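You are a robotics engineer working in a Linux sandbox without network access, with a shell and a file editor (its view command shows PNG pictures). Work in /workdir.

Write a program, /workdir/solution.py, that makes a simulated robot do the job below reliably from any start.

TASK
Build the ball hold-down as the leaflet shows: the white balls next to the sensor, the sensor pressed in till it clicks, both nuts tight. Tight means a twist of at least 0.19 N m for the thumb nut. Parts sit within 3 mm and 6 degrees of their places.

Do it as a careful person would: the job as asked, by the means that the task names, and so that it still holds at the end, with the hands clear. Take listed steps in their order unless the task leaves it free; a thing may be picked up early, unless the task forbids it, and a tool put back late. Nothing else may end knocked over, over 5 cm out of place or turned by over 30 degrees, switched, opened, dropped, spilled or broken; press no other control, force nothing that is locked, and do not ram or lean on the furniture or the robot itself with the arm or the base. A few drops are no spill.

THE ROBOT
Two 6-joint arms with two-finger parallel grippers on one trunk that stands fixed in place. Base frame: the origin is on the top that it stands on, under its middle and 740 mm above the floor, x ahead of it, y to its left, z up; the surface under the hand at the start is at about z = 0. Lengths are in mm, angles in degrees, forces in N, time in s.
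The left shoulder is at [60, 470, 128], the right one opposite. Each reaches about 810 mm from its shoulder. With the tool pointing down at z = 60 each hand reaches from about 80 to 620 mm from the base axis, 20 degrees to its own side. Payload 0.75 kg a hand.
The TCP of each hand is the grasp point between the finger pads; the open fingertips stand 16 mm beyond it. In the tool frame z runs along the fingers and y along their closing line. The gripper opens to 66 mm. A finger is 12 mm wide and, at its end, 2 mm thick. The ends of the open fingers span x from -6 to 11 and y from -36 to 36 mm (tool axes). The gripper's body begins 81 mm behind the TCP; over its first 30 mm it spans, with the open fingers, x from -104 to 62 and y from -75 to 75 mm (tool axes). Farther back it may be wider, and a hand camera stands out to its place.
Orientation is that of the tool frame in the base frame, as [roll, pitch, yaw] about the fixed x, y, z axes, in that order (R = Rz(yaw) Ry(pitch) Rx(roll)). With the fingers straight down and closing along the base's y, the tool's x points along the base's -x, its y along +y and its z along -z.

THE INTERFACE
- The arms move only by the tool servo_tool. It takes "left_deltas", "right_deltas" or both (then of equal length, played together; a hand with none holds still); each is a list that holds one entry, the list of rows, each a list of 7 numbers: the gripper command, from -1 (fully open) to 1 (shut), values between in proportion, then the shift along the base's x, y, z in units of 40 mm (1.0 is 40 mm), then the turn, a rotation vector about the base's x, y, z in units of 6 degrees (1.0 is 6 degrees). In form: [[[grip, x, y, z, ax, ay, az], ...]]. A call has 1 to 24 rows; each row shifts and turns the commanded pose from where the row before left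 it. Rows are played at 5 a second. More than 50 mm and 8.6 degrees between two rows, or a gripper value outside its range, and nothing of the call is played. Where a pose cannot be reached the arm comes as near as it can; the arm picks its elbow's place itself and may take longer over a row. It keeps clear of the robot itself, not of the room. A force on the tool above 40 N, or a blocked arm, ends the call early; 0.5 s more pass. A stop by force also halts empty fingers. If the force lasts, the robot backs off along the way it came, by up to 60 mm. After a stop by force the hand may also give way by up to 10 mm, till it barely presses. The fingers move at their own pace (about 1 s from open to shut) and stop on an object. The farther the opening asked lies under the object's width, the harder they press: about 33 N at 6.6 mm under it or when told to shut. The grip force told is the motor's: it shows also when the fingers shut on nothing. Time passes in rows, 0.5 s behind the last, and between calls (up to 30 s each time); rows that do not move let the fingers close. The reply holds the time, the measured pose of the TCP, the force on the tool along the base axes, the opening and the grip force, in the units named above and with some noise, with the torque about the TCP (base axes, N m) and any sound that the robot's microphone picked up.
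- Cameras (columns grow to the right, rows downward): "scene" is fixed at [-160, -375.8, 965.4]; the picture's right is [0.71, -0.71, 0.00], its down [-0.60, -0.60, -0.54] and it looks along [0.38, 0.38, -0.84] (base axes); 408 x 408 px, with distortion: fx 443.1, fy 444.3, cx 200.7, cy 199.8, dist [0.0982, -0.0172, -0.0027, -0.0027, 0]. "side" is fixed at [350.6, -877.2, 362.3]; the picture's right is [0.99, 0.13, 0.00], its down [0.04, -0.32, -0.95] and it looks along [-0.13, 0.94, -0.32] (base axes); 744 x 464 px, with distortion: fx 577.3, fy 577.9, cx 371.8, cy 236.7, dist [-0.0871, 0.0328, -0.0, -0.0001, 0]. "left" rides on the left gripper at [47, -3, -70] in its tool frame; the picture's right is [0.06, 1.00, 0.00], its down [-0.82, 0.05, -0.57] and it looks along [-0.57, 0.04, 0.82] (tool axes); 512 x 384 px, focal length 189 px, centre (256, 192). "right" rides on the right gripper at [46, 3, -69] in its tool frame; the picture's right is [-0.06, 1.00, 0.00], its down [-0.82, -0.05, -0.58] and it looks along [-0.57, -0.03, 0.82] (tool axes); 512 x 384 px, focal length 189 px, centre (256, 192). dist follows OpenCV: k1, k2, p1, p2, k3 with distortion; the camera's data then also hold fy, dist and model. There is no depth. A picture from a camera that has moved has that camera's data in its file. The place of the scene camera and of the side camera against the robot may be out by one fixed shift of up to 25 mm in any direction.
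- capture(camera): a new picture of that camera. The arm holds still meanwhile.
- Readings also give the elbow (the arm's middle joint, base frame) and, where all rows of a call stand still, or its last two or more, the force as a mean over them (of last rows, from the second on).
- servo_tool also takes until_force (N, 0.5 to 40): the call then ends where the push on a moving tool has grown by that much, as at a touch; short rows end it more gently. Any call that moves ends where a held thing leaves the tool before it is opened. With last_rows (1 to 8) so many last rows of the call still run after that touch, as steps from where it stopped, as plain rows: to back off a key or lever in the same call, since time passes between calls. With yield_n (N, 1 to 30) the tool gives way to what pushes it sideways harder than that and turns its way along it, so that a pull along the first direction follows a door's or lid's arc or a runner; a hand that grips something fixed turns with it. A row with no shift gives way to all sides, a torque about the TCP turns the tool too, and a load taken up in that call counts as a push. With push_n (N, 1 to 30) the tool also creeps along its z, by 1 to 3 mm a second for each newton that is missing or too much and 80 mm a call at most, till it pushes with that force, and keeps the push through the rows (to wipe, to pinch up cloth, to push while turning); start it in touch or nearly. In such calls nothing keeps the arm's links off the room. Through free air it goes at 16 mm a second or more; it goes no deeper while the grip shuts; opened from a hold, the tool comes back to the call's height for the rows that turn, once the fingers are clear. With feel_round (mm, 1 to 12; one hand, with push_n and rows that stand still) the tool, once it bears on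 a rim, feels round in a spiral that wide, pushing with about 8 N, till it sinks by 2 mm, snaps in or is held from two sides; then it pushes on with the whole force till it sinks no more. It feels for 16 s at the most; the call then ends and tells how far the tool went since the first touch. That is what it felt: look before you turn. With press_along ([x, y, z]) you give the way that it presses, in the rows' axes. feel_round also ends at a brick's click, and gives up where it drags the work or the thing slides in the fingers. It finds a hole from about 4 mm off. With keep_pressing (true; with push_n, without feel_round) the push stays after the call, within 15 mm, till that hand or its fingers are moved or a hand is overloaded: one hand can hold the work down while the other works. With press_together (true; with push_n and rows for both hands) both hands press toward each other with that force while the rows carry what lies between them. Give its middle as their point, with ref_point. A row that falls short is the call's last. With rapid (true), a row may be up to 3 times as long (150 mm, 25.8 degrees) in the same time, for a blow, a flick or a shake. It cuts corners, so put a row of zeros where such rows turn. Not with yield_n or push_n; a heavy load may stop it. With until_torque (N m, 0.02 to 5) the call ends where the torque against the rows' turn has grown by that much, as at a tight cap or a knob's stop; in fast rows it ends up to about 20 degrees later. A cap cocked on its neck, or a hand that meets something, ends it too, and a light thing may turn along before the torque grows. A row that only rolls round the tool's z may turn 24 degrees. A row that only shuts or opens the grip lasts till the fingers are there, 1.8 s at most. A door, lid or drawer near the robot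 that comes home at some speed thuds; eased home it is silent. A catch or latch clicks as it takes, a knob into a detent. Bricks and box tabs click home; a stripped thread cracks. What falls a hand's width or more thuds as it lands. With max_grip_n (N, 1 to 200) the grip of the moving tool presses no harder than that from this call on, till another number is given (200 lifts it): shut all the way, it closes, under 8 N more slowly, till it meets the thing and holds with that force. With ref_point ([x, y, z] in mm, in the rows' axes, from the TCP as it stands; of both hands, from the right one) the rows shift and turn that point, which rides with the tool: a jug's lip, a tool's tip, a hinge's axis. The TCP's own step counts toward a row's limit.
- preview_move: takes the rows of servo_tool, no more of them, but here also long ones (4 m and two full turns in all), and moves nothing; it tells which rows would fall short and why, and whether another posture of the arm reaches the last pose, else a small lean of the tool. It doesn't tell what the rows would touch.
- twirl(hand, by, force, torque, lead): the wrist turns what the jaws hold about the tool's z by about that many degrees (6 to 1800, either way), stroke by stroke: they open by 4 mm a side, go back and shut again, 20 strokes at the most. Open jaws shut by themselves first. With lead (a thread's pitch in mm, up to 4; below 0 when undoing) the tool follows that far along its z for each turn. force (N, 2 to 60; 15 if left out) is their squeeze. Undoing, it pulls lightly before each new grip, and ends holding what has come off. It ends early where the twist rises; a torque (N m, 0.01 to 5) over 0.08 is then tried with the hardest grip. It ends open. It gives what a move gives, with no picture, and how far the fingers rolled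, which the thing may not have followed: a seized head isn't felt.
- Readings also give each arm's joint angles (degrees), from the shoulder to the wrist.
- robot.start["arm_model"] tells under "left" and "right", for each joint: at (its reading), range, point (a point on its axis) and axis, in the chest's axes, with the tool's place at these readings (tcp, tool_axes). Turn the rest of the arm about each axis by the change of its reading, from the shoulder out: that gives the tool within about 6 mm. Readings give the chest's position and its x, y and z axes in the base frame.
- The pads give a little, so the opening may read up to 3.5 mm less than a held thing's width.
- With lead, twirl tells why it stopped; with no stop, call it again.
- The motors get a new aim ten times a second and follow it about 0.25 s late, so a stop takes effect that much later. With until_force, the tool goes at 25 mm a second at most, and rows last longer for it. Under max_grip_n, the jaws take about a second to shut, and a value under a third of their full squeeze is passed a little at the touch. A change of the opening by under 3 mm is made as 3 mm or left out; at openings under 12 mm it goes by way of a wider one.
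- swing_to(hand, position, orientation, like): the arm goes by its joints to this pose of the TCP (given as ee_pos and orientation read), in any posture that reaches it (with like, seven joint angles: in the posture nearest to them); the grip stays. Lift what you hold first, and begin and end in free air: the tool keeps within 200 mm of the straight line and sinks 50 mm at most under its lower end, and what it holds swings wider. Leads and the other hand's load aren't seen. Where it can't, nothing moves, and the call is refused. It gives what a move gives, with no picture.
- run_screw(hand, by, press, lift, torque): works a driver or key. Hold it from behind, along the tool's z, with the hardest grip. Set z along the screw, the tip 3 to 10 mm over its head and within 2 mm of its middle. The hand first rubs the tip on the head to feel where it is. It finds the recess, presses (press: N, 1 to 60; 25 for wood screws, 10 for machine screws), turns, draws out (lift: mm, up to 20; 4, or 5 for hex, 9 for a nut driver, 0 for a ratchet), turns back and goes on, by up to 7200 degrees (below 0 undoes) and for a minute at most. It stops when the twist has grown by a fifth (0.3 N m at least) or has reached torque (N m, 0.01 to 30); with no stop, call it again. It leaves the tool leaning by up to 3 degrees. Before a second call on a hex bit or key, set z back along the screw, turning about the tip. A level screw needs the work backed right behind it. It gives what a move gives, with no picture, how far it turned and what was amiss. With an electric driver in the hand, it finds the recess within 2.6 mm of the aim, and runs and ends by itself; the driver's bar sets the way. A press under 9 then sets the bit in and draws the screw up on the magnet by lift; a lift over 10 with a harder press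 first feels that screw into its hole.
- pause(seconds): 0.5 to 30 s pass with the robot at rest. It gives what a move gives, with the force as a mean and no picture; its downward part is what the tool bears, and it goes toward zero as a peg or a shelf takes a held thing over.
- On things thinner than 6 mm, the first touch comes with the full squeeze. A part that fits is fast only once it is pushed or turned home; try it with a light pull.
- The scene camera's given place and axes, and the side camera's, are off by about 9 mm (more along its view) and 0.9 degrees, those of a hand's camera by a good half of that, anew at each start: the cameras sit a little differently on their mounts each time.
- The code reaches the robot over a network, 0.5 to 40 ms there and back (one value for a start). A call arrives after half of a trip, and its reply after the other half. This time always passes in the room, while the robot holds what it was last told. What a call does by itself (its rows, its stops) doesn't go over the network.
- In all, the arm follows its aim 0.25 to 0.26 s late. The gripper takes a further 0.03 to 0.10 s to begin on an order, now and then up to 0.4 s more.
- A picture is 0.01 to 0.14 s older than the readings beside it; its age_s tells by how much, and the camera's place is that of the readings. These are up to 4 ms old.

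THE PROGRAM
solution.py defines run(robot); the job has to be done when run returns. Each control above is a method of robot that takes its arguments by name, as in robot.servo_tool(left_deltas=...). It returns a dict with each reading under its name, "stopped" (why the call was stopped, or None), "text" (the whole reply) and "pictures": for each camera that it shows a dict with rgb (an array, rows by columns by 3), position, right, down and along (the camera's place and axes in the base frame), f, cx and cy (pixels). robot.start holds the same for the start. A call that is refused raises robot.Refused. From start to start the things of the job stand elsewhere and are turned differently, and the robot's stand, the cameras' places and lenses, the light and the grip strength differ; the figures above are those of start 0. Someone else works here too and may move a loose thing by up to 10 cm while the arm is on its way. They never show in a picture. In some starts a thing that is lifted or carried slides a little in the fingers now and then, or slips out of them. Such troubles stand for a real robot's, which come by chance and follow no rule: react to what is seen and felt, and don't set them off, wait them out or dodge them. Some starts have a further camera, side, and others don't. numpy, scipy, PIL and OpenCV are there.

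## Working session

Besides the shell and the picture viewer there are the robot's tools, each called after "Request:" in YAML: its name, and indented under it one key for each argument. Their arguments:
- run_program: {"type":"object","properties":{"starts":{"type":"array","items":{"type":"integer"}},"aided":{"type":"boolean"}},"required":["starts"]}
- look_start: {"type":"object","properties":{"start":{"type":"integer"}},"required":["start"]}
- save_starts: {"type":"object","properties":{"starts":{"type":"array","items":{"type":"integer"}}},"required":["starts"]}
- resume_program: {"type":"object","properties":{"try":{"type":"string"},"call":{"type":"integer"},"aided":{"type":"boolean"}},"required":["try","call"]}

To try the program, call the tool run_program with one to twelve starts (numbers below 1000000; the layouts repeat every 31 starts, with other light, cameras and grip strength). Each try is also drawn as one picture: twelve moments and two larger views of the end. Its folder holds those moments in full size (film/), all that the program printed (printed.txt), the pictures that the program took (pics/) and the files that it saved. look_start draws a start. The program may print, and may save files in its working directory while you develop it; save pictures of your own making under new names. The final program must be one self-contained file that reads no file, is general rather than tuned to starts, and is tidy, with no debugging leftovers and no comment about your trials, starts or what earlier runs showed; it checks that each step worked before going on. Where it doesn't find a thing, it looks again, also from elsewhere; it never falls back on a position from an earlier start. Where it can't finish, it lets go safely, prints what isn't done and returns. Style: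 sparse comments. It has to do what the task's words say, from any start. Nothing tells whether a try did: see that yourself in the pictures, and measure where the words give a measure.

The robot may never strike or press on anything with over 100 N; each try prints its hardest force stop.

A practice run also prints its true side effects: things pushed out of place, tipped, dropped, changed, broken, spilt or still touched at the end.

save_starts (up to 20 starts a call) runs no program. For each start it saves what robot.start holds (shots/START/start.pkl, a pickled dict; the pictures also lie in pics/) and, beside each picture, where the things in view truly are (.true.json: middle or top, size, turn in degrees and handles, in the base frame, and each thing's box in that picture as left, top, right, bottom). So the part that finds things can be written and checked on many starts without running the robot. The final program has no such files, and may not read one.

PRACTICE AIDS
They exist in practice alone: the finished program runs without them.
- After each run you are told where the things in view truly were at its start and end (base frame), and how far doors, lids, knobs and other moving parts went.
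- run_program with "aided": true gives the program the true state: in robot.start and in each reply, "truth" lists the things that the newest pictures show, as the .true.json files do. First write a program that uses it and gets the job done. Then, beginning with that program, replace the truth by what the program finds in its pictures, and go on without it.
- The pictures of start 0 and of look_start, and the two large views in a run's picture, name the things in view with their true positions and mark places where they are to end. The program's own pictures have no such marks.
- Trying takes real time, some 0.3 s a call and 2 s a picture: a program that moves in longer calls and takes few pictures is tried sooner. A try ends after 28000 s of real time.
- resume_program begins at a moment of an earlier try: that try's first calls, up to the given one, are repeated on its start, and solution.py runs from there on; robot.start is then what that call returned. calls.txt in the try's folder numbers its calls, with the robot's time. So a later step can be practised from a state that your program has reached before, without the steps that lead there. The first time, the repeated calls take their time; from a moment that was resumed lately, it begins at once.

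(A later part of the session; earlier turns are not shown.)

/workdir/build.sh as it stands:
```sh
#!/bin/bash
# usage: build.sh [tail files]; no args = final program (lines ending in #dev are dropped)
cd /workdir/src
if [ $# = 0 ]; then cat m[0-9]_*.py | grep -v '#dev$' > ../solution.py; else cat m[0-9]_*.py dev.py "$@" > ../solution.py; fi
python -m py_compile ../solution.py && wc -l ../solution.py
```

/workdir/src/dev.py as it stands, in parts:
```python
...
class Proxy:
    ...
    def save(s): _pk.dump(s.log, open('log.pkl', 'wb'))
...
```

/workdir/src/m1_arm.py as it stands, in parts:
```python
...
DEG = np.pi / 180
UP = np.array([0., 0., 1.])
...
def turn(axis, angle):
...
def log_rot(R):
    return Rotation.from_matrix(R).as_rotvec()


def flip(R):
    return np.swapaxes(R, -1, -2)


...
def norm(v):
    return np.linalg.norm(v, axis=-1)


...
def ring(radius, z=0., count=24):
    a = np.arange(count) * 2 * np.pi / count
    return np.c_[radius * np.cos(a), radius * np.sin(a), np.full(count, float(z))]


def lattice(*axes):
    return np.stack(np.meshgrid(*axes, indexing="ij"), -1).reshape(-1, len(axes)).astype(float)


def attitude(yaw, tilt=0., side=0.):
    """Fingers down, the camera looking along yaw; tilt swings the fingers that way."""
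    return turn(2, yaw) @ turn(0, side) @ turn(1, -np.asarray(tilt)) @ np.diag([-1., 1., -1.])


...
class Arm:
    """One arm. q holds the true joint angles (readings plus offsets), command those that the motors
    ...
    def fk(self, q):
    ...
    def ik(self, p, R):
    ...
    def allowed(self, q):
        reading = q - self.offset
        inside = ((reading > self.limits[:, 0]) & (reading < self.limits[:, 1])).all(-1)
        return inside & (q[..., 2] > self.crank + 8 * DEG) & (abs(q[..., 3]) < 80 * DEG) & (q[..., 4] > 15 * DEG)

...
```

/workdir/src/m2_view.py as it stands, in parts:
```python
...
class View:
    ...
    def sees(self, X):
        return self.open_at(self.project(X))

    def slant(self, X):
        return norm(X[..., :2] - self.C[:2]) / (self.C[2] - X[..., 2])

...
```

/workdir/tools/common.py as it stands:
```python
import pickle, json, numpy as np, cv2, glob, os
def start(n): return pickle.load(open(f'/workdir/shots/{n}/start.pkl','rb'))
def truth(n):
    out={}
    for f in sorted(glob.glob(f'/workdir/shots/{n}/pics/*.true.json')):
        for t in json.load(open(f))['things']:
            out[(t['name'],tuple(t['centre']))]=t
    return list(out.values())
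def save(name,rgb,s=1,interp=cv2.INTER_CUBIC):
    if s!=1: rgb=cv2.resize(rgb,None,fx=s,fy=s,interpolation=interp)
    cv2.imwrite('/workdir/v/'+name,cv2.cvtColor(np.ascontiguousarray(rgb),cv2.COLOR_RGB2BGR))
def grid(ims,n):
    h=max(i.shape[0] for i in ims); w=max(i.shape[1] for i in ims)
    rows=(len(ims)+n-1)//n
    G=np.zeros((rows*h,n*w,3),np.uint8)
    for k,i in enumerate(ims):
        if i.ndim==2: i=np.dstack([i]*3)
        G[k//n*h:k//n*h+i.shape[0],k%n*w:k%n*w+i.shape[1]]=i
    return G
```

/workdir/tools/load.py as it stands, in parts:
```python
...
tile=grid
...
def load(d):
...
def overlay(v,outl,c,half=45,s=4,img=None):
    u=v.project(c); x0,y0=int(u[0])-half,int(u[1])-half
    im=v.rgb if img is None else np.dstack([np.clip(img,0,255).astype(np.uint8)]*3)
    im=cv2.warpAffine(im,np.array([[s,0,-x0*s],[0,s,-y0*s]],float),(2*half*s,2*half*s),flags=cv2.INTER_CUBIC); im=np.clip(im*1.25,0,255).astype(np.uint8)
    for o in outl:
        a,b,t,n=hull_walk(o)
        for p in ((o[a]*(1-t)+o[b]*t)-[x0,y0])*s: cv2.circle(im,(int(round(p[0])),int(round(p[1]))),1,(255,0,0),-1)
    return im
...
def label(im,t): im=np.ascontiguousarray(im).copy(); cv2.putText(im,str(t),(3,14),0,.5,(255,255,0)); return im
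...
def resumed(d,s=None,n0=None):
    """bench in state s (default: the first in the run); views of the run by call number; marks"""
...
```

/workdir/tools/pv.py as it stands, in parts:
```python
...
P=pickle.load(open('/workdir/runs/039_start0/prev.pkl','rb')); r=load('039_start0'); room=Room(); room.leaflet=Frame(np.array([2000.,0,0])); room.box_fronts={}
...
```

```bash
cd /workdir; cat tools/load.py tools/pv.py tools/pv2.py src/x1.py; ls tools runs | head -150
```

```text
from common import *
tile=grid
import time
exec(''.join(open(f).read() for f in sorted(glob.glob('/workdir/src/m[0-9]_*.py'))))
mark=lambda *a,**k:None
dump_state=lambda b:None
np.set_printoptions(suppress=True,linewidth=220,precision=2)
def unpack(r):
    r=dict(r); r['pictures']={k:{**p,'rgb':cv2.imdecode(p['rgb'],1)} for k,p in r.get('pictures',{}).items()}; return r
class R_: pass
def load(d):
    L=pickle.load(open(f'/workdir/runs/{d}/log.pkl','rb')); r=R_(); r.start=unpack(L[0][2]); r.log=L
    r.arms={h:Arm(r,h) for h in('left','right')}; r.views=[a.view_of(r.start['pictures'][h]) for h,a in r.arms.items()]; r.truth={}; n=0
    for v in r.views: v.moved=np.zeros(6); v.age=0; v.n=0
    for name,k,rep in L:
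        if name not in('start','mark'): n+=1
        for t in rep.get('truth') or []: r.truth[(t['name'],tuple(t['centre']))]=t
        if name=='capture':
            if k['camera'] in r.arms:
                a=r.arms[k['camera']]; p=unpack(rep)['pictures'][a.name]; v=a.view_of(p); v.moved=v.reading-(a.q-a.offset); v.age=p['age_s']; v.n=n; v.truth=rep.get('truth'); r.views.append(v)
        elif 'clock' in rep:
            for a in r.arms.values(): a.note(rep)
    r.truth=list(r.truth.values())
    c=[t for t in r.truth if t['name']=='ball carrier']
    if c: c=c[0]; yaw=c['yaw']*DEG; r.carrier=Frame(at(np.array(c['centre'])-19.5*turn(2,yaw)[:,0],26),yaw)
    return r
def runs(p): return sorted((os.path.basename(d) for d in glob.glob(f'/workdir/runs/{p}*')),key=lambda d:(d[:3],int(d.split('start')[1].split('_')[0])))
def calibrated(d):
    f=f'/workdir/v/cal_{d}.pkl'
    if os.path.exists(f): x,fr=pickle.load(open(f,'rb')); r=load(d); [a.recalibrate(y) for a,y in zip(r.arms.values(),x)]; r.found=Frame(*fr)
    else:
        r=load(d); S=[]
        for v in r.views[:24]:
            sc,fr=spot_plate(v); si=fr and plate_sighting(v,fr.facing(r.carrier.yaw))
            if si: S.append(si)
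        r.found,mis=calibrate(list(r.arms.values()),S,r.carrier); print(d,mis.round(1),r.found.origin-r.carrier.origin)
        pickle.dump(([np.r_[a.offset,a.mount[0]-a.drawn_mount[0],log_rot(a.drawn_mount[1].T@a.mount[1])] for a in r.arms.values()],(r.found.origin,r.found.yaw)),open(f,'wb'))
    for v in r.views: v.place()
    return r
def old005():
    L=pickle.load(open('/workdir/runs/005_start0/log.pkl','rb')); r=R_(); r.start=start(0); r.arms={h:Arm(r,h) for h in('left','right')}; V={}; S=[]
    r.carrier=Frame(np.array([332,59.5,26.]),-90*DEG)
    for e in L:
        if e['kind']=='cap' and e['h'] in r.arms:
            a=r.arms[e['h']]; a.note(e['r']); v=V[e['n']]=a.view_of(e['pictures'][e['h']]); sc,fr=spot_plate(v); si=fr and plate_sighting(v,fr.facing(r.carrier.yaw))
            if si: S.append(si)
    r.found,mis=calibrate(list(r.arms.values()),S,r.carrier)
    for v in V.values(): v.place()
    r.V=V; return r
def overlay(v,outl,c,half=45,s=4,img=None):
    u=v.project(c); x0,y0=int(u[0])-half,int(u[1])-half
    im=v.rgb if img is None else np.dstack([np.clip(img,0,255).astype(np.uint8)]*3)
    im=cv2.warpAffine(im,np.array([[s,0,-x0*s],[0,s,-y0*s]],float),(2*half*s,2*half*s),flags=cv2.INTER_CUBIC); im=np.clip(im*1.25,0,255).astype(np.uint8)
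    for o in outl:
        a,b,t,n=hull_walk(o)
        for p in ((o[a]*(1-t)+o[b]*t)-[x0,y0])*s: cv2.circle(im,(int(round(p[0])),int(round(p[1]))),1,(255,0,0),-1)
    return im
def loaded(d):
    """a run with its calibration as the program had it"""
    r=load(d); s=[k['state'] for n,k,_ in r.log if n=='mark' and k['tag']=='state'][0]
    for a,x in zip(r.arms.values(),s['arms']): a.q=a.q-a.offset+x['offset']; a.offset=x['offset']; a.mount=x['mount']
    for v in r.views: v.place()
    r.state=s; r.found=Frame(*s['carrier']); r.V={v.n:v for v in r.views}; return r
def label(im,t): im=np.ascontiguousarray(im).copy(); cv2.putText(im,str(t),(3,14),0,.5,(255,255,0)); return im
def pics(d,crop=None,s=1,gain=1.3,last=None,cols=4,name='a.png'):
    L=pickle.load(open(f'/workdir/runs/{d}/log.pkl','rb')); n=0; ims=[]
    for nm,k,rep in L:
        if nm not in('start','mark'): n+=1
        if nm=='capture':
            im=list(unpack(rep)['pictures'].values())[0]['rgb']
            if crop: im=im[crop[1]:crop[3],crop[0]:crop[2]]
            ims.append((n,cv2.resize(np.clip(im*gain,0,255).astype(np.uint8),None,fx=s,fy=s,interpolation=cv2.INTER_CUBIC)))
    if last is not None: ims=[x for x in ims if x[0] in last] if isinstance(last,(list,tuple,range)) else ims[-last:]
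    save(name,tile([label(i,n) for n,i in ims],cols))
exec(open('/workdir/src/dev.py').read()); log=lambda *a:None; np.set_printoptions(suppress=True,linewidth=220,precision=2)
def state_of(d,i=-1): return [k['state'] for n,k,_ in pickle.load(open(f'/workdir/runs/{d}/log.pkl','rb')) if n=='mark' and 'state' in k][i]
def resumed(d,s=None,n0=None):
    """bench in state s (default: the first in the run); views of the run by call number; marks"""
    L=pickle.load(open(f'/workdir/runs/{d}/log.pkl','rb')); b=load_state(None,s or state_of(d,0)); b.V={}; b.marks=[]; b.replies={}; n=n0 or 0
    for nm,k,rep in L:
        if nm=='mark': b.marks.append(k); continue
        if nm=='start': continue
        n+=1; b.replies[n]=(nm,k,rep)
        if nm=='capture':
            for a in b.arms:
                if a.name==k['camera']: b.V[n]=a.view_of(unpack(rep)['pictures'][a.name]); b.V[n].truth=rep.get('truth')
        elif 'clock' in rep:
            for a in b.arms: a.note(rep)
    return b
def calls(d,lo,hi,b=None,names=()):
    b=b or resumed(d); ms={}
    for m in b.marks: ms.setdefault(m['n'],[]).append(m)
    for n in range(lo,hi+1):
        if n not in b.replies: break
        nm,k,rep=b.replies[n]
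        if nm=='servo_tool':
            h='left' if 'left_deltas' in k else 'right'; a=b.arms[h=='right']; a.note(rep); p,R=a.pose()
            print(n,h[0],len(k[h+'_deltas'][0]),*[f'{x}={y}' for x,y in k.items() if 'deltas' not in x and 'along' not in x],'tips',np.round(p+R@[3,0,16],1),'tilt %.0f'%(np.arccos(-R[2,2])/DEG),'F',rep[h+'_wrist_force'],'w',rep[h+'_gripper_width'],rep.get('heard') or '',rep['stopped'] or '',*[(t['centre'],t['tilt']) for t in rep.get('truth') or [] if any(x in t['name'] for x in names)])
        else: print(n,nm,*k.values())
        for m in [m for m in ms.get(n,[]) if m['tag']!='plate']: print('     ',*[f'{x}={np.round(y,2) if not isinstance(y,(str,dict,bool,np.bool_)) and y is not None else y}' for x,y in m.items() if x not in('state','held','n')])
def show(b,ns,crop=None,s=1,cols=3,gain=1.3):
    ims=[]
    for n in ns:
        if n in b.V:
            im=b.V[n].rgb
            if crop: im=im[crop[1]:crop[3],crop[0]:crop[2]]
            ims.append(label(cv2.resize(np.clip(im*gain,0,255).astype(np.uint8),None,fx=s,fy=s,interpolation=cv2.INTER_CUBIC),n))
    save('a.png',tile(ims,min(cols,len(ims))))
def state_at(d,n): return [k['state'] for nm,k,_ in pickle.load(open(f'/workdir/runs/{d}/log.pkl','rb')) if nm=='mark' and 'state' in k and k['n']<=n][-1]
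truths=lambda *a:''
def verbose():
    global log; log=lambda *a:print('    ',*a)
from load import *
import re,collections
P=pickle.load(open('/workdir/runs/039_start0/prev.pkl','rb')); r=load('039_start0'); room=Room(); room.leaflet=Frame(np.array([2000.,0,0])); room.box_fronts={}
rows=[]; why=collections.Counter()
for name,trunk,p,R,step,text in P:
    a=r.arms[name]; m=re.search(r'\(row (\d+): ([^;]*);(?: short by ([\d.]+))?',text)
    k=int(m[1]) if m else 25; why[trunk,m and re.sub(r'\d','#',m[2]),k==1]+=1
    if k==1: continue
    ps=p+np.arange(24)[:,None]*step; q=a.ik(ps,np.broadcast_to(R,(24,3,3)))
    ok=a.allowed(q)&(room.clearance(a,q,gripper_cloud(OPEN),('table',))>1); mine=np.argmin(np.r_[ok,False])+1
    rows.append(dict(a=name,trunk=trunk,k=k,why=m and m[2],mine=mine,q=q,ps=ps,R=R,short=m and float(m[3] or 0)))
if __name__=='__main__':
    print(why)
    for trunk in (0,1):
        D=np.array([x['mine']-x['k'] for x in rows if x['trunk']==trunk and x['why'] and 'body' in x['why']]); print(trunk,len(D),collections.Counter(D.tolist()).most_common())
    for x in sorted([x for x in rows if x['why'] and 'body' in x['why'] and x['mine']>x['k']],key=lambda x:x['k']-x['mine'])[:25]:
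        a=r.arms[x['a']]; p=x['ps'][x['k']-1]; R=x['R']; d=p-a.shoulder*(1-x['trunk']); b=np.arctan2(d[1],d[0])
        print(x['a'][0],x['trunk'],x['mine']-x['k'],'r %.0f z %.0f'%(norm(d[:2]),p[2]),'base in tool',((a.shoulder*(1-x['trunk'])-p)@R).round(),(x['q'][x['k']-1]/DEG).round())
from pv import *
B=[]
for x in rows:
    if x['trunk'] or not x['why'] or 'body' not in x['why']: continue
    a=r.arms[x['a']]; u=(x['ps'][0]-x['ps'][1])/10; p=x['ps'][x['k']-1]+u*min(x['short'],10); q=a.ik(p,x['R'])
    if a.allowed(q): B.append((a,q))
cloud=gripper_cloud(OPEN); print(len(B),len(cloud))
def local(a,q):
    p,R=a.fk(q); return (p+cloud@R.T-a.shoulder*[1,1,0])@turn(2,q[0]), (turn(1,q[1]+a.crank))[:,2]
im=np.full((900,1000,3),255,np.uint8)
for a,q in B:
    X,up=local(a,q)
    for P,c in zip(X,cloud):
        col=(255,0,0) if c[2]>-61 else (0,160,0) if c[0]>30 and abs(c[1])<30 and c[2]>-81 else (0,0,255) if c[2]==-81 else (0,0,0)
        cv2.circle(im,(int(norm(P[:2])*2),int(880-P[2]*2)),1,col,-1)
        d=P-[0,0,128]; t=d@up
        if t>0: cv2.circle(im,(500+int(norm(d-t*up)*2),int(880-t*2-256)),1,col,-1)
for k in range(0,500,100): cv2.line(im,(k,0),(k,900),(200,200,200)); cv2.line(im,(500+k,0),(500+k,900),(200,200,200)); cv2.line(im,(0,880-2*k),(1000,880-2*k),(200,200,200))
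save('a.png',im)
pickle.dump([(a.name,q) for a,q in B],open('/workdir/v/bnd.pkl','wb'))
def _run(robot):
    rng = np.random.default_rng(1); out = []
    arms = [Arm(robot, 'left'), Arm(robot, 'right')]
    for i in range(420):
        arm = arms[i % 2]; p0, R0 = arm.fk(arm.command)
        trunk = i >= 340
        z = rng.choice([12, 25, 60, 110, 170])
        if trunk:
            a = rng.uniform(-70, 110) * DEG * arm.side; c = np.zeros(3); r0 = 270; step = 10
        else:
            a = rng.uniform(-95, 25) * DEG * arm.side; c = arm.shoulder * [1, 1, 0]; r0 = 290; step = 10
        u = turn(2, a)[:, 0]; p = c + r0 * u + z * UP
        R = attitude(arm.bearing(p) + rng.uniform(-160, 160) * DEG, rng.uniform(-38, 48) * DEG)
        if not arm.allowed(arm.ik(p, R)): continue
        rows = [[-1, *((p - p0) / 40), *(log_rot(R @ R0.T) / (6 * DEG))]] + [[-1, *(-step * u / 40), 0, 0, 0]] * 23
        try: r = robot.preview_move(**{arm.name + '_deltas': [[list(map(float, x)) for x in rows]]})
        except robot.Refused as e: print('refused', str(e)[:200]); continue
        out.append((arm.name, trunk, p, R, -step * u, r['text']))
        if i < 3: print(r['text'][:900], [k for k in r])
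    _pk.dump(out, open('prev.pkl', 'wb'))
runs:
003_start0
004_start0
005_start0
006_start1
006_start13
006_start17
006_start4
007_start21
007_start6
008_start0
008_start12
008_start14
008_start2
008_start20
008_start21
008_start24
008_start25
008_start26
008_start27
008_start5
008_start6
009_start0
009_start13
009_start5
010_start0
011_start0
012_start0
012_start13
013_start0
013_start13
013_start29
013_start5
014_start13
014_start29
015_start13
016_start13
017_start13
018_start13
019_start13
020_start13
021_start13
022_start13
023_start13
024_start13
024_start29
025_start29
026_start29
027_start29
028_start29
029_start29
030_start29
031_start29
032_start29
033_start0
033_start1
033_start2
033_start3
033_start4
033_start5
034_start0
034_start1
034_start2
034_start3
034_start4
034_start5
035_start2
036_start1
036_start15
036_start2
036_start3
036_start4
036_start5
036_start6
036_start7
037_start39
037_start40
037_start41
037_start42
037_start43
037_start44
037_start45
037_start47
037_start48
037_start49
037_start50
037_start51
038_start52
038_start53
038_start54
038_start55
038_start56
038_start57
038_start58
038_start59
038_start60
038_start61
038_start62
038_start73
039_start0

tools:
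a.py
an3.py
an4.py
an5.py
an6.py
an7.py
b.py
bx.py
cal.py
ck.py
common.py
cues.py
det.py
det2.py
e.py
e2.py
e3.py
e4.py
ed.py
explib.py
fake.py
fr.py
geo1.py
geo2.py
hs.py
hs2.py
joints.py
k.py
kin.py
load.py
nk.py
nk2.py
nk3.py
nutk.py
plan.py
plans.py
pv.py
pv2.py
sens.py
sens2.py
slips.py
t.py
t1.py
t2.py
tr.py
trace.py
vis.py
wm.py
```

```bash
cd /workdir/tools; cat > pv3.py <<'EOF'
from load import *
r=load('039_start0'); B=[(r.arms[n],q) for n,q in pickle.load(open('/workdir/v/bnd.pkl','rb'))]
print(len(B), B[0][0].hand, B[0][0].upper, B[0][0].fore, B[0][0].crank/DEG)
def seg(a,b,n=40): return a+np.linspace(0,1,n)[:,None]*(b-a)
rows=[]
for a,q in B:
    p,R=a.fk(q); w=p-a.hand*R[:,2]; el=a.shoulder+a.upper*(turn(2,q[0])@turn(1,q[1]+a.crank))[:,2]
    base=seg(a.shoulder*[1,1,0],a.shoulder); up=seg(a.shoulder,el); H=seg(w,p+16*R[:,2],60)
    d1=norm(H[:,None]-base); d2=norm(H[:,None]-up)
    i,j=np.unravel_index(d1.argmin(),d1.shape); k,l=np.unravel_index(d2.argmin(),d2.shape)
    rows.append([q[2]/DEG,q[4]/DEG,q[5]/DEG,p[2],norm((p-a.shoulder)[:2]),d1.min(),H[i]@R[:,2]-p@R[:,2],base[j][2],d2.min(),H[k]@R[:,2]-p@R[:,2],l/39,norm(w-a.shoulder)])
rows=np.array(rows); o=np.argsort(-rows[:,5])
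print('elbow q4 q5 z r | dbase along zb | dup along t | wristdist')
for x in rows[o][::3]: print(*['%6.0f'%v if i!=10 else '%5.2f'%v for i,v in enumerate(x)])
EOF
python pv3.py
```

```text
121 199.75349809202342 305.881202429963 299.968815045831 11.225865824470118
elbow q4 q5 z r | dbase along zb | dup along t | wristdist
   150     52   -127     25    190    189    -50     72    190   -101  0.00    214
   150     49   -131     12    184    183     16      0    192   -101  0.00    215
   149     53    131     25    178    177     16     10    186    -86  0.00    217
   149     57   -105     60    174    174     16     43    174    -68  0.00    219
   147     57    146     12    175    173     16      0    193    -83  0.00    226
   146     70    157     25    170    170     12     16    188    -64  0.00    232
   144     71    158     25    170    169     16     13    191    -53  0.00    241
   148     55    -34     12    170    168     16      0    188    -83  0.00    222
   145     68   -141     60    168    166     16     46    177    -39  0.00    239
   150     57     39     25    165    163     16     10    178    -79  0.00    216
   148     62    -35     60    159    158     16     43    165    -53  0.00    221
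   146     62   -154     25    159    155     16     10    181    -57  0.00    232
   146     70    -33     60    154    151     16     46    165    -32  0.00    235
   148     62   -155     25    150    146     16     10    173    -57  0.00    224
   138     83   -162     60    150    144     16     49    164     16  0.00    270
   145     64    -19     12    148    143     16      0    182    -50  0.00    236
   139     80    -15     60    147    140     16     46    161     12  0.00    267
   142     71    -12     25    143    135     16     13    175    -17  0.00    254
   143     71     14     25    138    131     16     13    171    -21  0.00    247
   148     81   -124    110    128    128    -17    125    128    -21  0.00    221
   149     75     66    110    125    125    -21    128    125    -21  0.00    219
   148    103    -62    170    108    116     -6    128    115    -10  0.03    225
   148    103    -68    170    107    115    -10    128    114    -13  0.03    223
   149    103     75    170    104    112    -10    128    111    -13  0.03    220
   150     85     48    110    110    110     12     98    111    -13  0.00    216
   147     93   -153    110    109    108     16     98    110     -2  0.00    226
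   148     91    150    110    108    107     16     98    109     -2  0.00    224
   147     89    149    110    108    106     16     95    109      1  0.00    230
   149     83    135    110    105    104     16     95    106     -6  0.00    220
   146    104     62    170     90     98     12    128     98     12  0.00    235
   146    101     94    170     88     97      9    128     97      9  0.00    231
   144    105     47    170     87     94     16    128     94     16  0.00    243
   145    103    115    170     84     92     16    128     92     16  0.00    239
   145    103    112    170     80     88     16    128     88     16  0.00    240
   148     87    -21    110     90     86     16     95     92      5  0.00    223
   146    102    -80    170     76     86     16    128     86     16  0.00    231
   144    102     61    170     78     85     16    128     85     16  0.00    245
   148     87   -162    110     88     84     16     95     90      5  0.00    224
   140    111    158    170     75     78     16    128     76     16  0.05    260
   142    109    150    170     68     73     16    128     72     16  0.03    252
   143    102     65    170     64     70     16    128     70     16  0.00    247
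```

```bash
cd /workdir/tools; cat > pv4.py <<'EOF'
from pv import *
for t in P[:400:57]: print(t[5][:420].replace('\n',' | ')); print()
print(r.arms['left'].limits/DEG)
X=[];Y=[]
for x in rows:
    if x['trunk']: continue
    a=r.arms[x['a']]
    for i in range(min(x['k'],24)):
        if a.allowed(x['q'][i]) and (i<x['k']-1 or 'body' in x['why']): X.append(np.r_[x['q'][i]/DEG,x['ps'][i][2],norm((x['ps'][i]-a.shoulder)[:2])]); Y.append(i<x['k']-1)
X=np.array(X);Y=np.array(Y)
for lo in range(130,150,2):
    m=(X[:,2]>=lo)&(X[:,2]<lo+2); print(lo,m.sum(),(~Y[m]).sum())
m=(X[:,6]<=25)&(X[:,7]<150)
for x,y in sorted(zip(X[m].tolist(),Y[m]),key=lambda t:t[0][7])[:45]: print(np.round(x).astype(int),y)
EOF
python pv4.py; grep -h TROUBLE ../runs/038_start54/log.txt | head -3;  grep -h TROUBLE ../runs/038_start73/log.txt | head -3
```

```text
left hand would fall short: row 15, 16, 17, 18, 19, 20, 21, 22, 23, 24 (row 15: the arm would meet the robot's body; short by 13.0 mm and 0.0 degrees; no clear posture reaches the last pose from here)

right hand would fall short: row 20, 21, 22, 23, 24 (row 20: the arm would meet the robot's body; short by 8.0 mm and 0.0 degrees; no clear posture reaches the last pose from here)

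right hand would fall short: row 13, 14, 15, 16, 17, 18, 19, 20, 21, 22, 23, 24 (row 13: the arm would meet the robot's body; short by 8.0 mm and 0.0 degrees; no clear posture reaches the last pose from here)

left hand would fall short: row 1, 2, 3, 4, 5, 6, 7, 8, 9, 10, 11, 12, 13, 14, 15, 16, 17, 18, 19, 20, 21, 22, 23, 24 (row 1: joint 6 at its end (1 is at the shoulder); short by 98.0 mm and 40.0 degrees; no clear posture reaches the last pose from here)

every row is in reach

right hand would fall short: row 11, 12, 13, 14, 15, 16, 17, 18, 19, 20, 21, 22, 23, 24 (row 11: the arm would meet the robot's body; short by 4.0 mm and 0.0 degrees; no clear posture reaches the last pose from here)

right hand would fall short: row 21, 22, 23, 24 (row 21: the arm would meet the robot's body; short by 11.0 mm and 0.0 degrees; no clear posture reaches the last pose from here)

[[-171.    171.  ]
 [-100.     66.  ]
 [  24.23  150.  ]
 [-171.    171.  ]
 [-101.    122.  ]
 [-171.    171.  ]]
130 283 0
132 314 0
134 334 0
136 362 0
138 385 2
140 417 6
142 381 16
144 322 18
146 283 20
148 262 40
[ 32  -2 147  -8  66  -9  12 120] False
[ 48   2 145 -12  67 -11  12 130] False
[ 32   0 145  -8  66  -9  12 130] True
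[-92  -1 145  14  71  14  25 130] False
[ 33  -9 150  -7  58 166  12 140] True
[ 25   5 143 -19  74 165  25 140] False
[ 32   1 142 -11  71 -12  25 140] False
[ -18    1  143   14   72 -166   25  140] False
[  -1  -11  150   14   62 -156   25  140] False
[-91   1 143  14  71  14  25 140] True
[ 32   3 144 -15  67 166  12 140] False
[ 67  -1 147 -17  64 -18  12 140] False
[ 48   3 143 -12  68 -12  12 140] True
[ 31   1 144  -9  66  -9  12 140] True
[  11   -9  148   16   62 -154   25  150] False
[ 24   6 141 -20  74 164  25 150] True
[ 31   4 142 -16  68 165  12 150] True
[ 66   0 145 -18  64 -19  12 150] True
[ 11 -13 149  -3  58  -8  25 150] True
[ 33  -7 148  -8  58 166  12 150] True
[ -5 -13 149   2  59   7  25 150] True
[   0   -9  148   15   62 -155   25  150] True
[106 -12 149 -11  59 -25  25 150] False
  222 TROUBLE the right arm was stopped on its way right [ 141.2 -360.8   82.8] 65.9 None
  231 TROUBLE the right arm was stopped on its way right [ 146.6 -357.    73.2] 65.9 None
  241 TROUBLE the right arm was stopped on its way right [ 146.1 -356.4   72.3] 65.9 None
  128 TROUBLE the fingers did not get down to the cup left [200.4 484.9  76.9] 53.0 None
  138 TROUBLE the fingers did not get down to the cup left [204.6 479.5  73.3] 52.7 None
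  147 TROUBLE the left arm was stopped on its way left [220.9 485.9  83.5] 65.7 None
```

```bash
cd /workdir/src; cat > x1.py <<'EOF'
def _run(robot):
    rng = np.random.default_rng(1); out = []
    arms = [Arm(robot, 'left'), Arm(robot, 'right')]
    def ask(arm, q):
        far = arm.ik(arm.fk(q)[0] + 90 * turn(2, q[0])[:, 0] + 30 * UP, arm.fk(q)[1])
        p, R = arm.fk(np.vstack([np.linspace(arm.command, far, 5), q]))
        rows = np.c_[np.full(5, -1.), np.diff(p, axis=0) / 40, log_rot(R[1:] @ flip(R[:-1])) / (6 * DEG)]
        return robot.preview_move(**{arm.name + '_deltas': [rows.tolist()]})['text']
    while len(out) < 900:
        arm = arms[len(out) % 2]
        a = rng.uniform(-80, 25) * DEG * arm.side
        p = arm.shoulder * [1, 1, 0] + rng.uniform(100, 175) * turn(2, a)[:, 0] + rng.uniform(5, 100) * UP
        R = attitude(a + rng.uniform(-180, 180) * DEG, rng.uniform(-45, 50) * DEG, rng.choice([0, 0, 1]) * rng.uniform(-35, 35) * DEG)
        q = arm.ik(p, R)
        if not arm.allowed(q) or q[2] < 132 * DEG: continue
        try: out.append((arm.name, q, ask(arm, q)))
        except robot.Refused as e: print('refused', str(e)[:200]); out.append((arm.name, q, 'refused'))
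    _pk.dump(out, open('prev.pkl', 'wb'))
EOF
cd ..; ./build.sh x1.py
```

```text
1929 ../solution.py
```

Request:
run_program:
  starts: [0]

```text
start 0: the program ran to its end; ended at 40 s after 900 calls; force stops 0; side effects: none; picture: runs/040_start0/film.png
truly, at the start (base frame, mm): ball carrier middle [332.0, 40.0, 31.0], turned -90.0 degrees; ball cup middle [237.0, 53.0, 11.0], turned -2.0 degrees; ball cup middle [425.0, 87.0, 11.0], turned -97.0 degrees; ball cup middle [131.0, 79.0, 11.0], turned -92.0 degrees; ball cup middle [95.0, 288.0, 11.0], turned -65.0 degrees; ball cup middle [395.0, 256.0, 11.0], turned 5.0 degrees; ball cup middle [189.0, 254.0, 11.0], turned -124.0 degrees; steel ball middle [266.0, -180.0, 25.0], turned -56.0 degrees; steel ball middle [140.0, -167.0, 13.0], turned -153.0 degrees; steel ball middle [300.0, -245.0, 22.0], turned -84.0 degrees; steel ball middle [178.0, -213.0, 13.0], turned 92.0 degrees; nylon ball middle [265.0, -134.0, 25.0], turned -29.0 degrees; nylon ball middle [251.0, -251.0, 22.0], turned -84.0 degrees; ball cover middle [373.0, 412.0, 14.0], turned -35.0 degrees; thumb nut middle [397.0, -177.0, 7.0], turned -144.0 degrees; thumb nut middle [401.0, -284.0, 7.0], turned 128.0 degrees
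truly, at the end (base frame, mm): ball carrier middle [332.0, 40.0, 31.0], turned -90.0 degrees; ball cup middle [237.0, 53.0, 11.0], turned -2.0 degrees; ball cup middle [425.0, 87.0, 11.0], turned -97.0 degrees; ball cup middle [131.0, 79.0, 11.0], turned -92.0 degrees; ball cup middle [95.0, 288.0, 11.0], turned -65.0 degrees; ball cup middle [395.0, 256.0, 11.0], turned 5.0 degrees; ball cup middle [189.0, 254.0, 11.0], turned -124.0 degrees; steel ball middle [266.0, -180.0, 25.0], turned -56.0 degrees; steel ball middle [140.0, -167.0, 13.0], turned -153.0 degrees; steel ball middle [300.0, -245.0, 22.0], turned -84.0 degrees; steel ball middle [178.0, -213.0, 13.0], turned 92.0 degrees; nylon ball middle [265.0, -134.0, 25.0], turned -29.0 degrees; nylon ball middle [251.0, -251.0, 22.0], turned -84.0 degrees; ball cover middle [373.0, 412.0, 14.0], turned -35.0 degrees; thumb nut middle [397.0, -177.0, 7.0], turned -144.0 degrees; thumb nut middle [401.0, -284.0, 7.0], turned 128.0 degrees
```

```bash
cd /workdir/tools; cat > pv5.py <<'EOF'
from load import *
import re,collections
P=pickle.load(open('/workdir/runs/040_start0/prev.pkl','rb')); r=load('040_start0')
print(collections.Counter(re.sub(r'[\d.]+ mm and [\d.]+','#',t)[:150].replace('right','left') for n,q,t in P).most_common(8))
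D=[(r.arms[n],q,'every row' in t) for n,q,t in P if 'every row' in t or 'short: row 5 (' in t]
Y=np.array([d[2] for d in D]); print(len(D),Y.mean())
def loc(a,q,pts):
    p,R=a.fk(q); return (p+pts@R.T-a.shoulder*[1,1,0])@turn(2,q[0])
if __name__=='__main__':
    im=np.full((800,1200,3),255,np.uint8)
    for k,pt in enumerate(([0,0,16],[0,0,-30],[0,0,-81])):
        for a,q,ok in D:
            X=loc(a,q,np.array([pt],float))[0]
            cv2.circle(im,(int(k*400+(norm(X[:2])-60)*2),int(780-X[2]*4)),2,(0,160,0) if ok else (255,0,0),-1)
    save('a.png',im)
EOF
python pv5.py
```

```text
[('every row is in reach', 506), ("left hand would fall short: row 5 (row 5: the arm would meet the robot's body; short by # degrees; no clear posture reaches the last pose from here)", 246), ("left hand would fall short: row 5 (row 5: the arm would meet the robot's body; short by # degrees; no clear posture reaches the last pose from here; ", 75), ("left hand would fall short: row 5 (row 5: the arm would meet the robot's body; short by # degrees; no clear posture reaches the last pose from here; i", 72), ("left hand would fall short: row 5 (row 5: the arm would meet the robot's body; short by # degrees; another posture of the arm reaches the last pose)", 1)]
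900 0.5622222222222222
```

View /workdir/v/a.png

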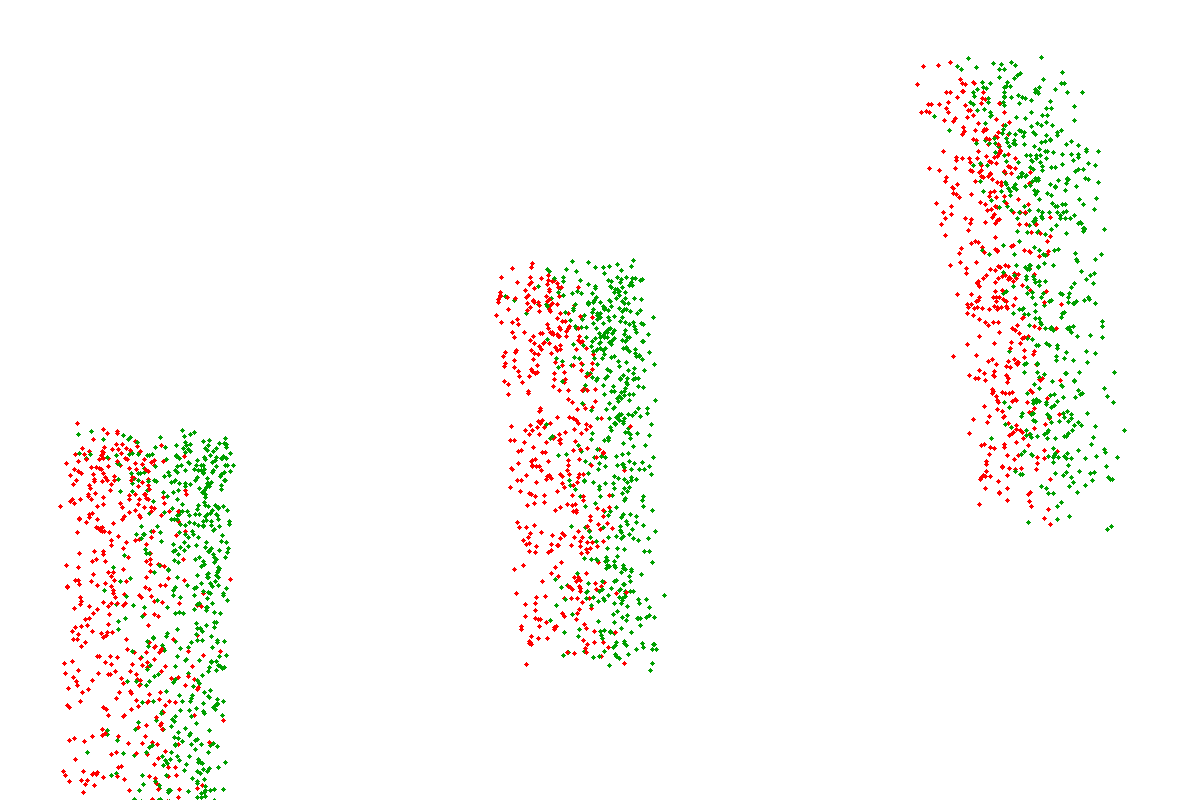

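```bash
cd /workdir/tools; cat > pv6.py <<'EOF'
from pv5 import *
from scipy.optimize import minimize
Q=np.array([q for a,q,ok in D]); side=np.array([a.side for a,q,ok in D]); a0=r.arms['left']
Pp=np.array([a.fk(q)[0]-a.shoulder*[1,1,0] for a,q,ok in D]); RR=np.array([a.fk(q)[1] for a,q,ok in D])
def logit(F,name):
    F=np.c_[F,np.ones(len(F))]; s=F.std(0); s[-1]=1; m=F.mean(0); m[-1]=0; G=(F-m)/s
    f=lambda w:np.logaddexp(0,-(2*Y-1)*(G@w)).sum()+1e-3*w@w
    w=minimize(f,np.zeros(G.shape[1]),method='BFGS').x; print(name,'err %.3f'%(((G@w)>0)!=Y).mean(),'loss %.0f'%f(w),(w/s)[:-1]/abs((w/s)[0]))
rr=lambda pt:norm((Pp+RR@np.array(pt,float))[:,:2])
logit(np.c_[rr([0,0,-30])],'r')
logit(np.c_[rr([0,0,-30]),Pp[:,2]],'r z')
logit(np.c_[rr([0,0,-30]),Pp[:,2],np.cos(Q[:,0]),np.sin(Q[:,0])*side,np.cos(4*Q[:,0])],'bearing')
logit(np.c_[rr([0,0,-30]),Pp[:,2],np.cos(Q[:,5]),np.cos(2*Q[:,5])],'roll')
logit(np.c_[rr([0,0,-30]),Pp[:,2],np.cos(Q[:,5]),np.cos(2*Q[:,5]),np.cos(Q[:,0]),np.sin(Q[:,0])*side,np.cos(4*Q[:,0]),rr([0,0,-81])],'all')
im=np.full((800,1200,3),255,np.uint8)
for k,(lo,hi) in enumerate(((5,35),(35,70),(70,100))):
    for p,R,ok,s in zip(Pp,RR,Y,side):
        if lo<=p[2]<hi:
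            X=p+R@[0,0,-10]; cv2.circle(im,(int(k*400+X[0]*2),int(100-X[1]*s*-2+300)),2,(0,160,0) if ok else (255,0,0),-1)
save('a.png',im)
EOF
python pv6.py
```

```text
[('every row is in reach', 506), ("left hand would fall short: row 5 (row 5: the arm would meet the robot's body; short by # degrees; no clear posture reaches the last pose from here)", 246), ("left hand would fall short: row 5 (row 5: the arm would meet the robot's body; short by # degrees; no clear posture reaches the last pose from here; ", 75), ("left hand would fall short: row 5 (row 5: the arm would meet the robot's body; short by # degrees; no clear posture reaches the last pose from here; i", 72), ("left hand would fall short: row 5 (row 5: the arm would meet the robot's body; short by # degrees; another posture of the arm reaches the last pose)", 1)]
900 0.5622222222222222
r err 0.157 loss 321 [1.]
r z err 0.143 loss 303 [1.   0.15]
bearing err 0.147 loss 296 [ 1.    0.15  2.83 -3.91  3.  ]
roll err 0.147 loss 302 [1.   0.15 0.47 0.71]
all err 0.147 loss 295 [ 1.    0.18  0.64  0.15  2.93 -4.19  3.28  0.14]
```

View /workdir/v/a.png

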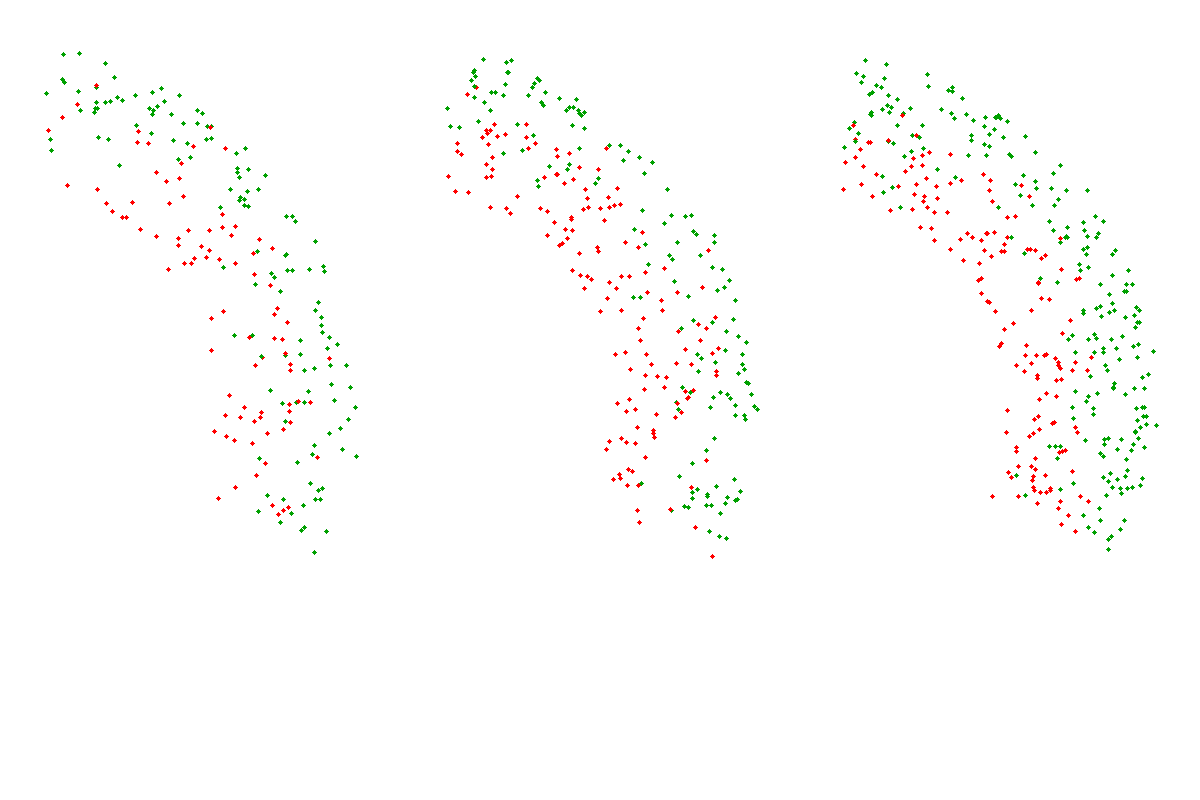

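```bash
cd /workdir/tools; cat > pv7.py <<'EOF'
from pv5 import *
Q=np.array([q for a,q,ok in D]); side=np.array([a.side for a,q,ok in D]); a0=r.arms['left']
Pp=np.array([a.fk(q)[0]-a.shoulder*[1,1,0] for a,q,ok in D]); RR=np.array([a.fk(q)[1] for a,q,ok in D])
pts=lattice(np.arange(-120,101,20),np.arange(-80,81,20),np.arange(-220,21,20))
X=np.einsum('nij,nkj->nki',flip(turn(2,Q[:,0])),Pp[:,None]+pts@flip(RR))
up=turn(1,Q[:,1]+a0.crank)[...,2]
F={}
for z in (0,30,60,90,128,160):
  for x in (-20,0,20):
    for y in (-30,0,30): F['pt',x,y,z]=norm(X-[x,y,z])
F['axis']=np.hypot(norm(X[...,:2]),np.maximum(X[...,2]-128,0))
d=X-[0,0,128]; t=np.clip((d*up[:,None]).sum(-1),0,300); F['upper']=norm(d-t[...,None]*up[:,None])
left=~Y
for it in range(6):
    best=max(((((f[left]<f[Y].min(0)).sum(0)).max(),k) for k,f in F.items()),key=lambda t:t[0]); f=F[best[1]]; th=f[Y].min(0); i=(f[left]<th).sum(0).argmax()
    left&=~(f[:,i]<th[i]); print(best,pts[i],th[i].round(),left.sum())
print(np.c_[Q[left]/DEG,Pp[left][:,2],norm(Pp[left][:,:2]),side[left]].round()[:20])
EOF
python pv7.py | tail -28
```

```text
[('every row is in reach', 506), ("left hand would fall short: row 5 (row 5: the arm would meet the robot's body; short by # degrees; no clear posture reaches the last pose from here)", 246), ("left hand would fall short: row 5 (row 5: the arm would meet the robot's body; short by # degrees; no clear posture reaches the last pose from here; ", 75), ("left hand would fall short: row 5 (row 5: the arm would meet the robot's body; short by # degrees; no clear posture reaches the last pose from here; i", 72), ("left hand would fall short: row 5 (row 5: the arm would meet the robot's body; short by # degrees; another posture of the arm reaches the last pose)", 1)]
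900 0.5622222222222222
(np.int64(133), ('pt', 0, 30, 60)) [  0.  20. -40.] 139.0 261
(np.int64(83), ('pt', 0, 0, 30)) [  0. -40.   0.] 114.0 178
(np.int64(32), ('pt', 0, -30, 60)) [20. 40.  0.] 101.0 146
(np.int64(22), ('pt', 20, 30, 60)) [ 20. -40.  20.] 76.0 124
(np.int64(19), ('pt', -20, 0, 60)) [-20. -60.  20.] 105.0 105
(np.int64(16), 'axis') [40. 20. 20.] 80.0 89
[[ -75.  -21.  143.   20.   82. -132.   97.  143.    1.]
 [ -66.    1.  141.   17.   77. -165.   40.  141.    1.]
 [ -23.   -4.  147.   21.   64. -155.   23.  153.   -1.]
 [ -65.  -15.  142.    1.   77. -103.   70.  142.    1.]
 [ -27.  -32.  149.    5.   72.   26.   83.  130.   -1.]
 [ -47.    5.  141.   20.   77. -164.   33.  147.   -1.]
 [  63.  -14.  141.   -3.   87. -135.   87.  114.   -1.]
 [  26.  -12.  148.  -10.   72. -149.   45.  116.    1.]
 [  -8.  -24.  143.    2.   82.    5.   95.  124.   -1.]
 [ -61.  -16.  141.   13.   89. -162.   99.  120.    1.]
 [-114.  -11.  149.   33.   73.   34.   59.  161.    1.]
 [   7.   -6.  147.  -16.   66.   58.   25.  137.    1.]
 [ -16.    5.  146.  -32.   63.  158.    7.  168.    1.]
 [ -16.  -22.  149.  -11.   57.  120.   48.  171.    1.]
 [ -27.  -16.  150.   28.   69.   23.   57.  159.   -1.]
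 [  26.   -9.  146.  -12.   76.   60.   50.  123.   -1.]
 [  26.  -32.  149.   -4.   71.  -27.   82.  132.    1.]
 [ -24.   -3.  148.   30.   63.   29.   22.  165.   -1.]
 [ -46.   10.  138.   18.   80. -168.   30.  142.    1.]
 [ -40.  -15.  142.  -10.   83.  -16.   82.  128.    1.]]
```

```bash
cd /workdir/tools; cat > st.py <<'EOF'
from load import *
cases=[('038_start57',(135,175),'cup',None),('037_start51',(336,471),'nut',None),('038_start52',(324,349),'nut',None),('038_start58',(373,474),'nut',None)]
ims=[]
for d,(lo,hi),kind,_ in cases:
    b=resumed(d); T=[t for n,v in b.V.items() if lo<=n<=hi for t in v.truth or [] if kind in t['name'] and t['tilt']>40]
    t=T[0]; print(d,{k:v for k,v in t.items() if k!='box'}); p=np.array(t['centre'],float)
    vs=sorted([(norm(v.C-p),n) for n,v in b.V.items() if lo<=n<=hi and v.sees(p+ring(15)).all() and any(kind in u['name'] and norm(np.array(u['centre'])-p)<4 for u in v.truth or [])])[:6]
    for dist,n in vs: ims.append(label(overlay(b.V[n],[],p,half=33,s=3),'%d d%d s%.1f'%(n,dist,b.V[n].slant(p))))
    ims+=[np.zeros_like(ims[0])]*(6-len(vs))
save('a.png',tile(ims,6))
EOF
python st.py
```

```text
038_start57 {'name': 'ball cup', 'centre': [332.0, 260.0, 11.0], 'size': [40.0, 40.0, 22.0], 'yaw': 6.0, 'tilt': 180, 'foot_top_z': [0.0, 22.0]}
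037_start51 {'name': 'thumb nut', 'centre': [412.0, -90.0, 7.0], 'size': [26.0, 26.0, 14.0], 'yaw': -58.0, 'tilt': 180, 'foot_top_z': [0.0, 14.0]}
038_start52 {'name': 'thumb nut', 'centre': [398.0, -178.0, 7.0], 'size': [26.0, 26.0, 14.0], 'yaw': 6.0, 'tilt': 180, 'foot_top_z': [0.0, 14.0]}
038_start58 {'name': 'thumb nut', 'centre': [235.0, 45.0, 13.0], 'size': [26.0, 26.0, 14.0], 'yaw': -59.0, 'tilt': 90, 'foot_top_z': [-2.0, 29.0]}
```

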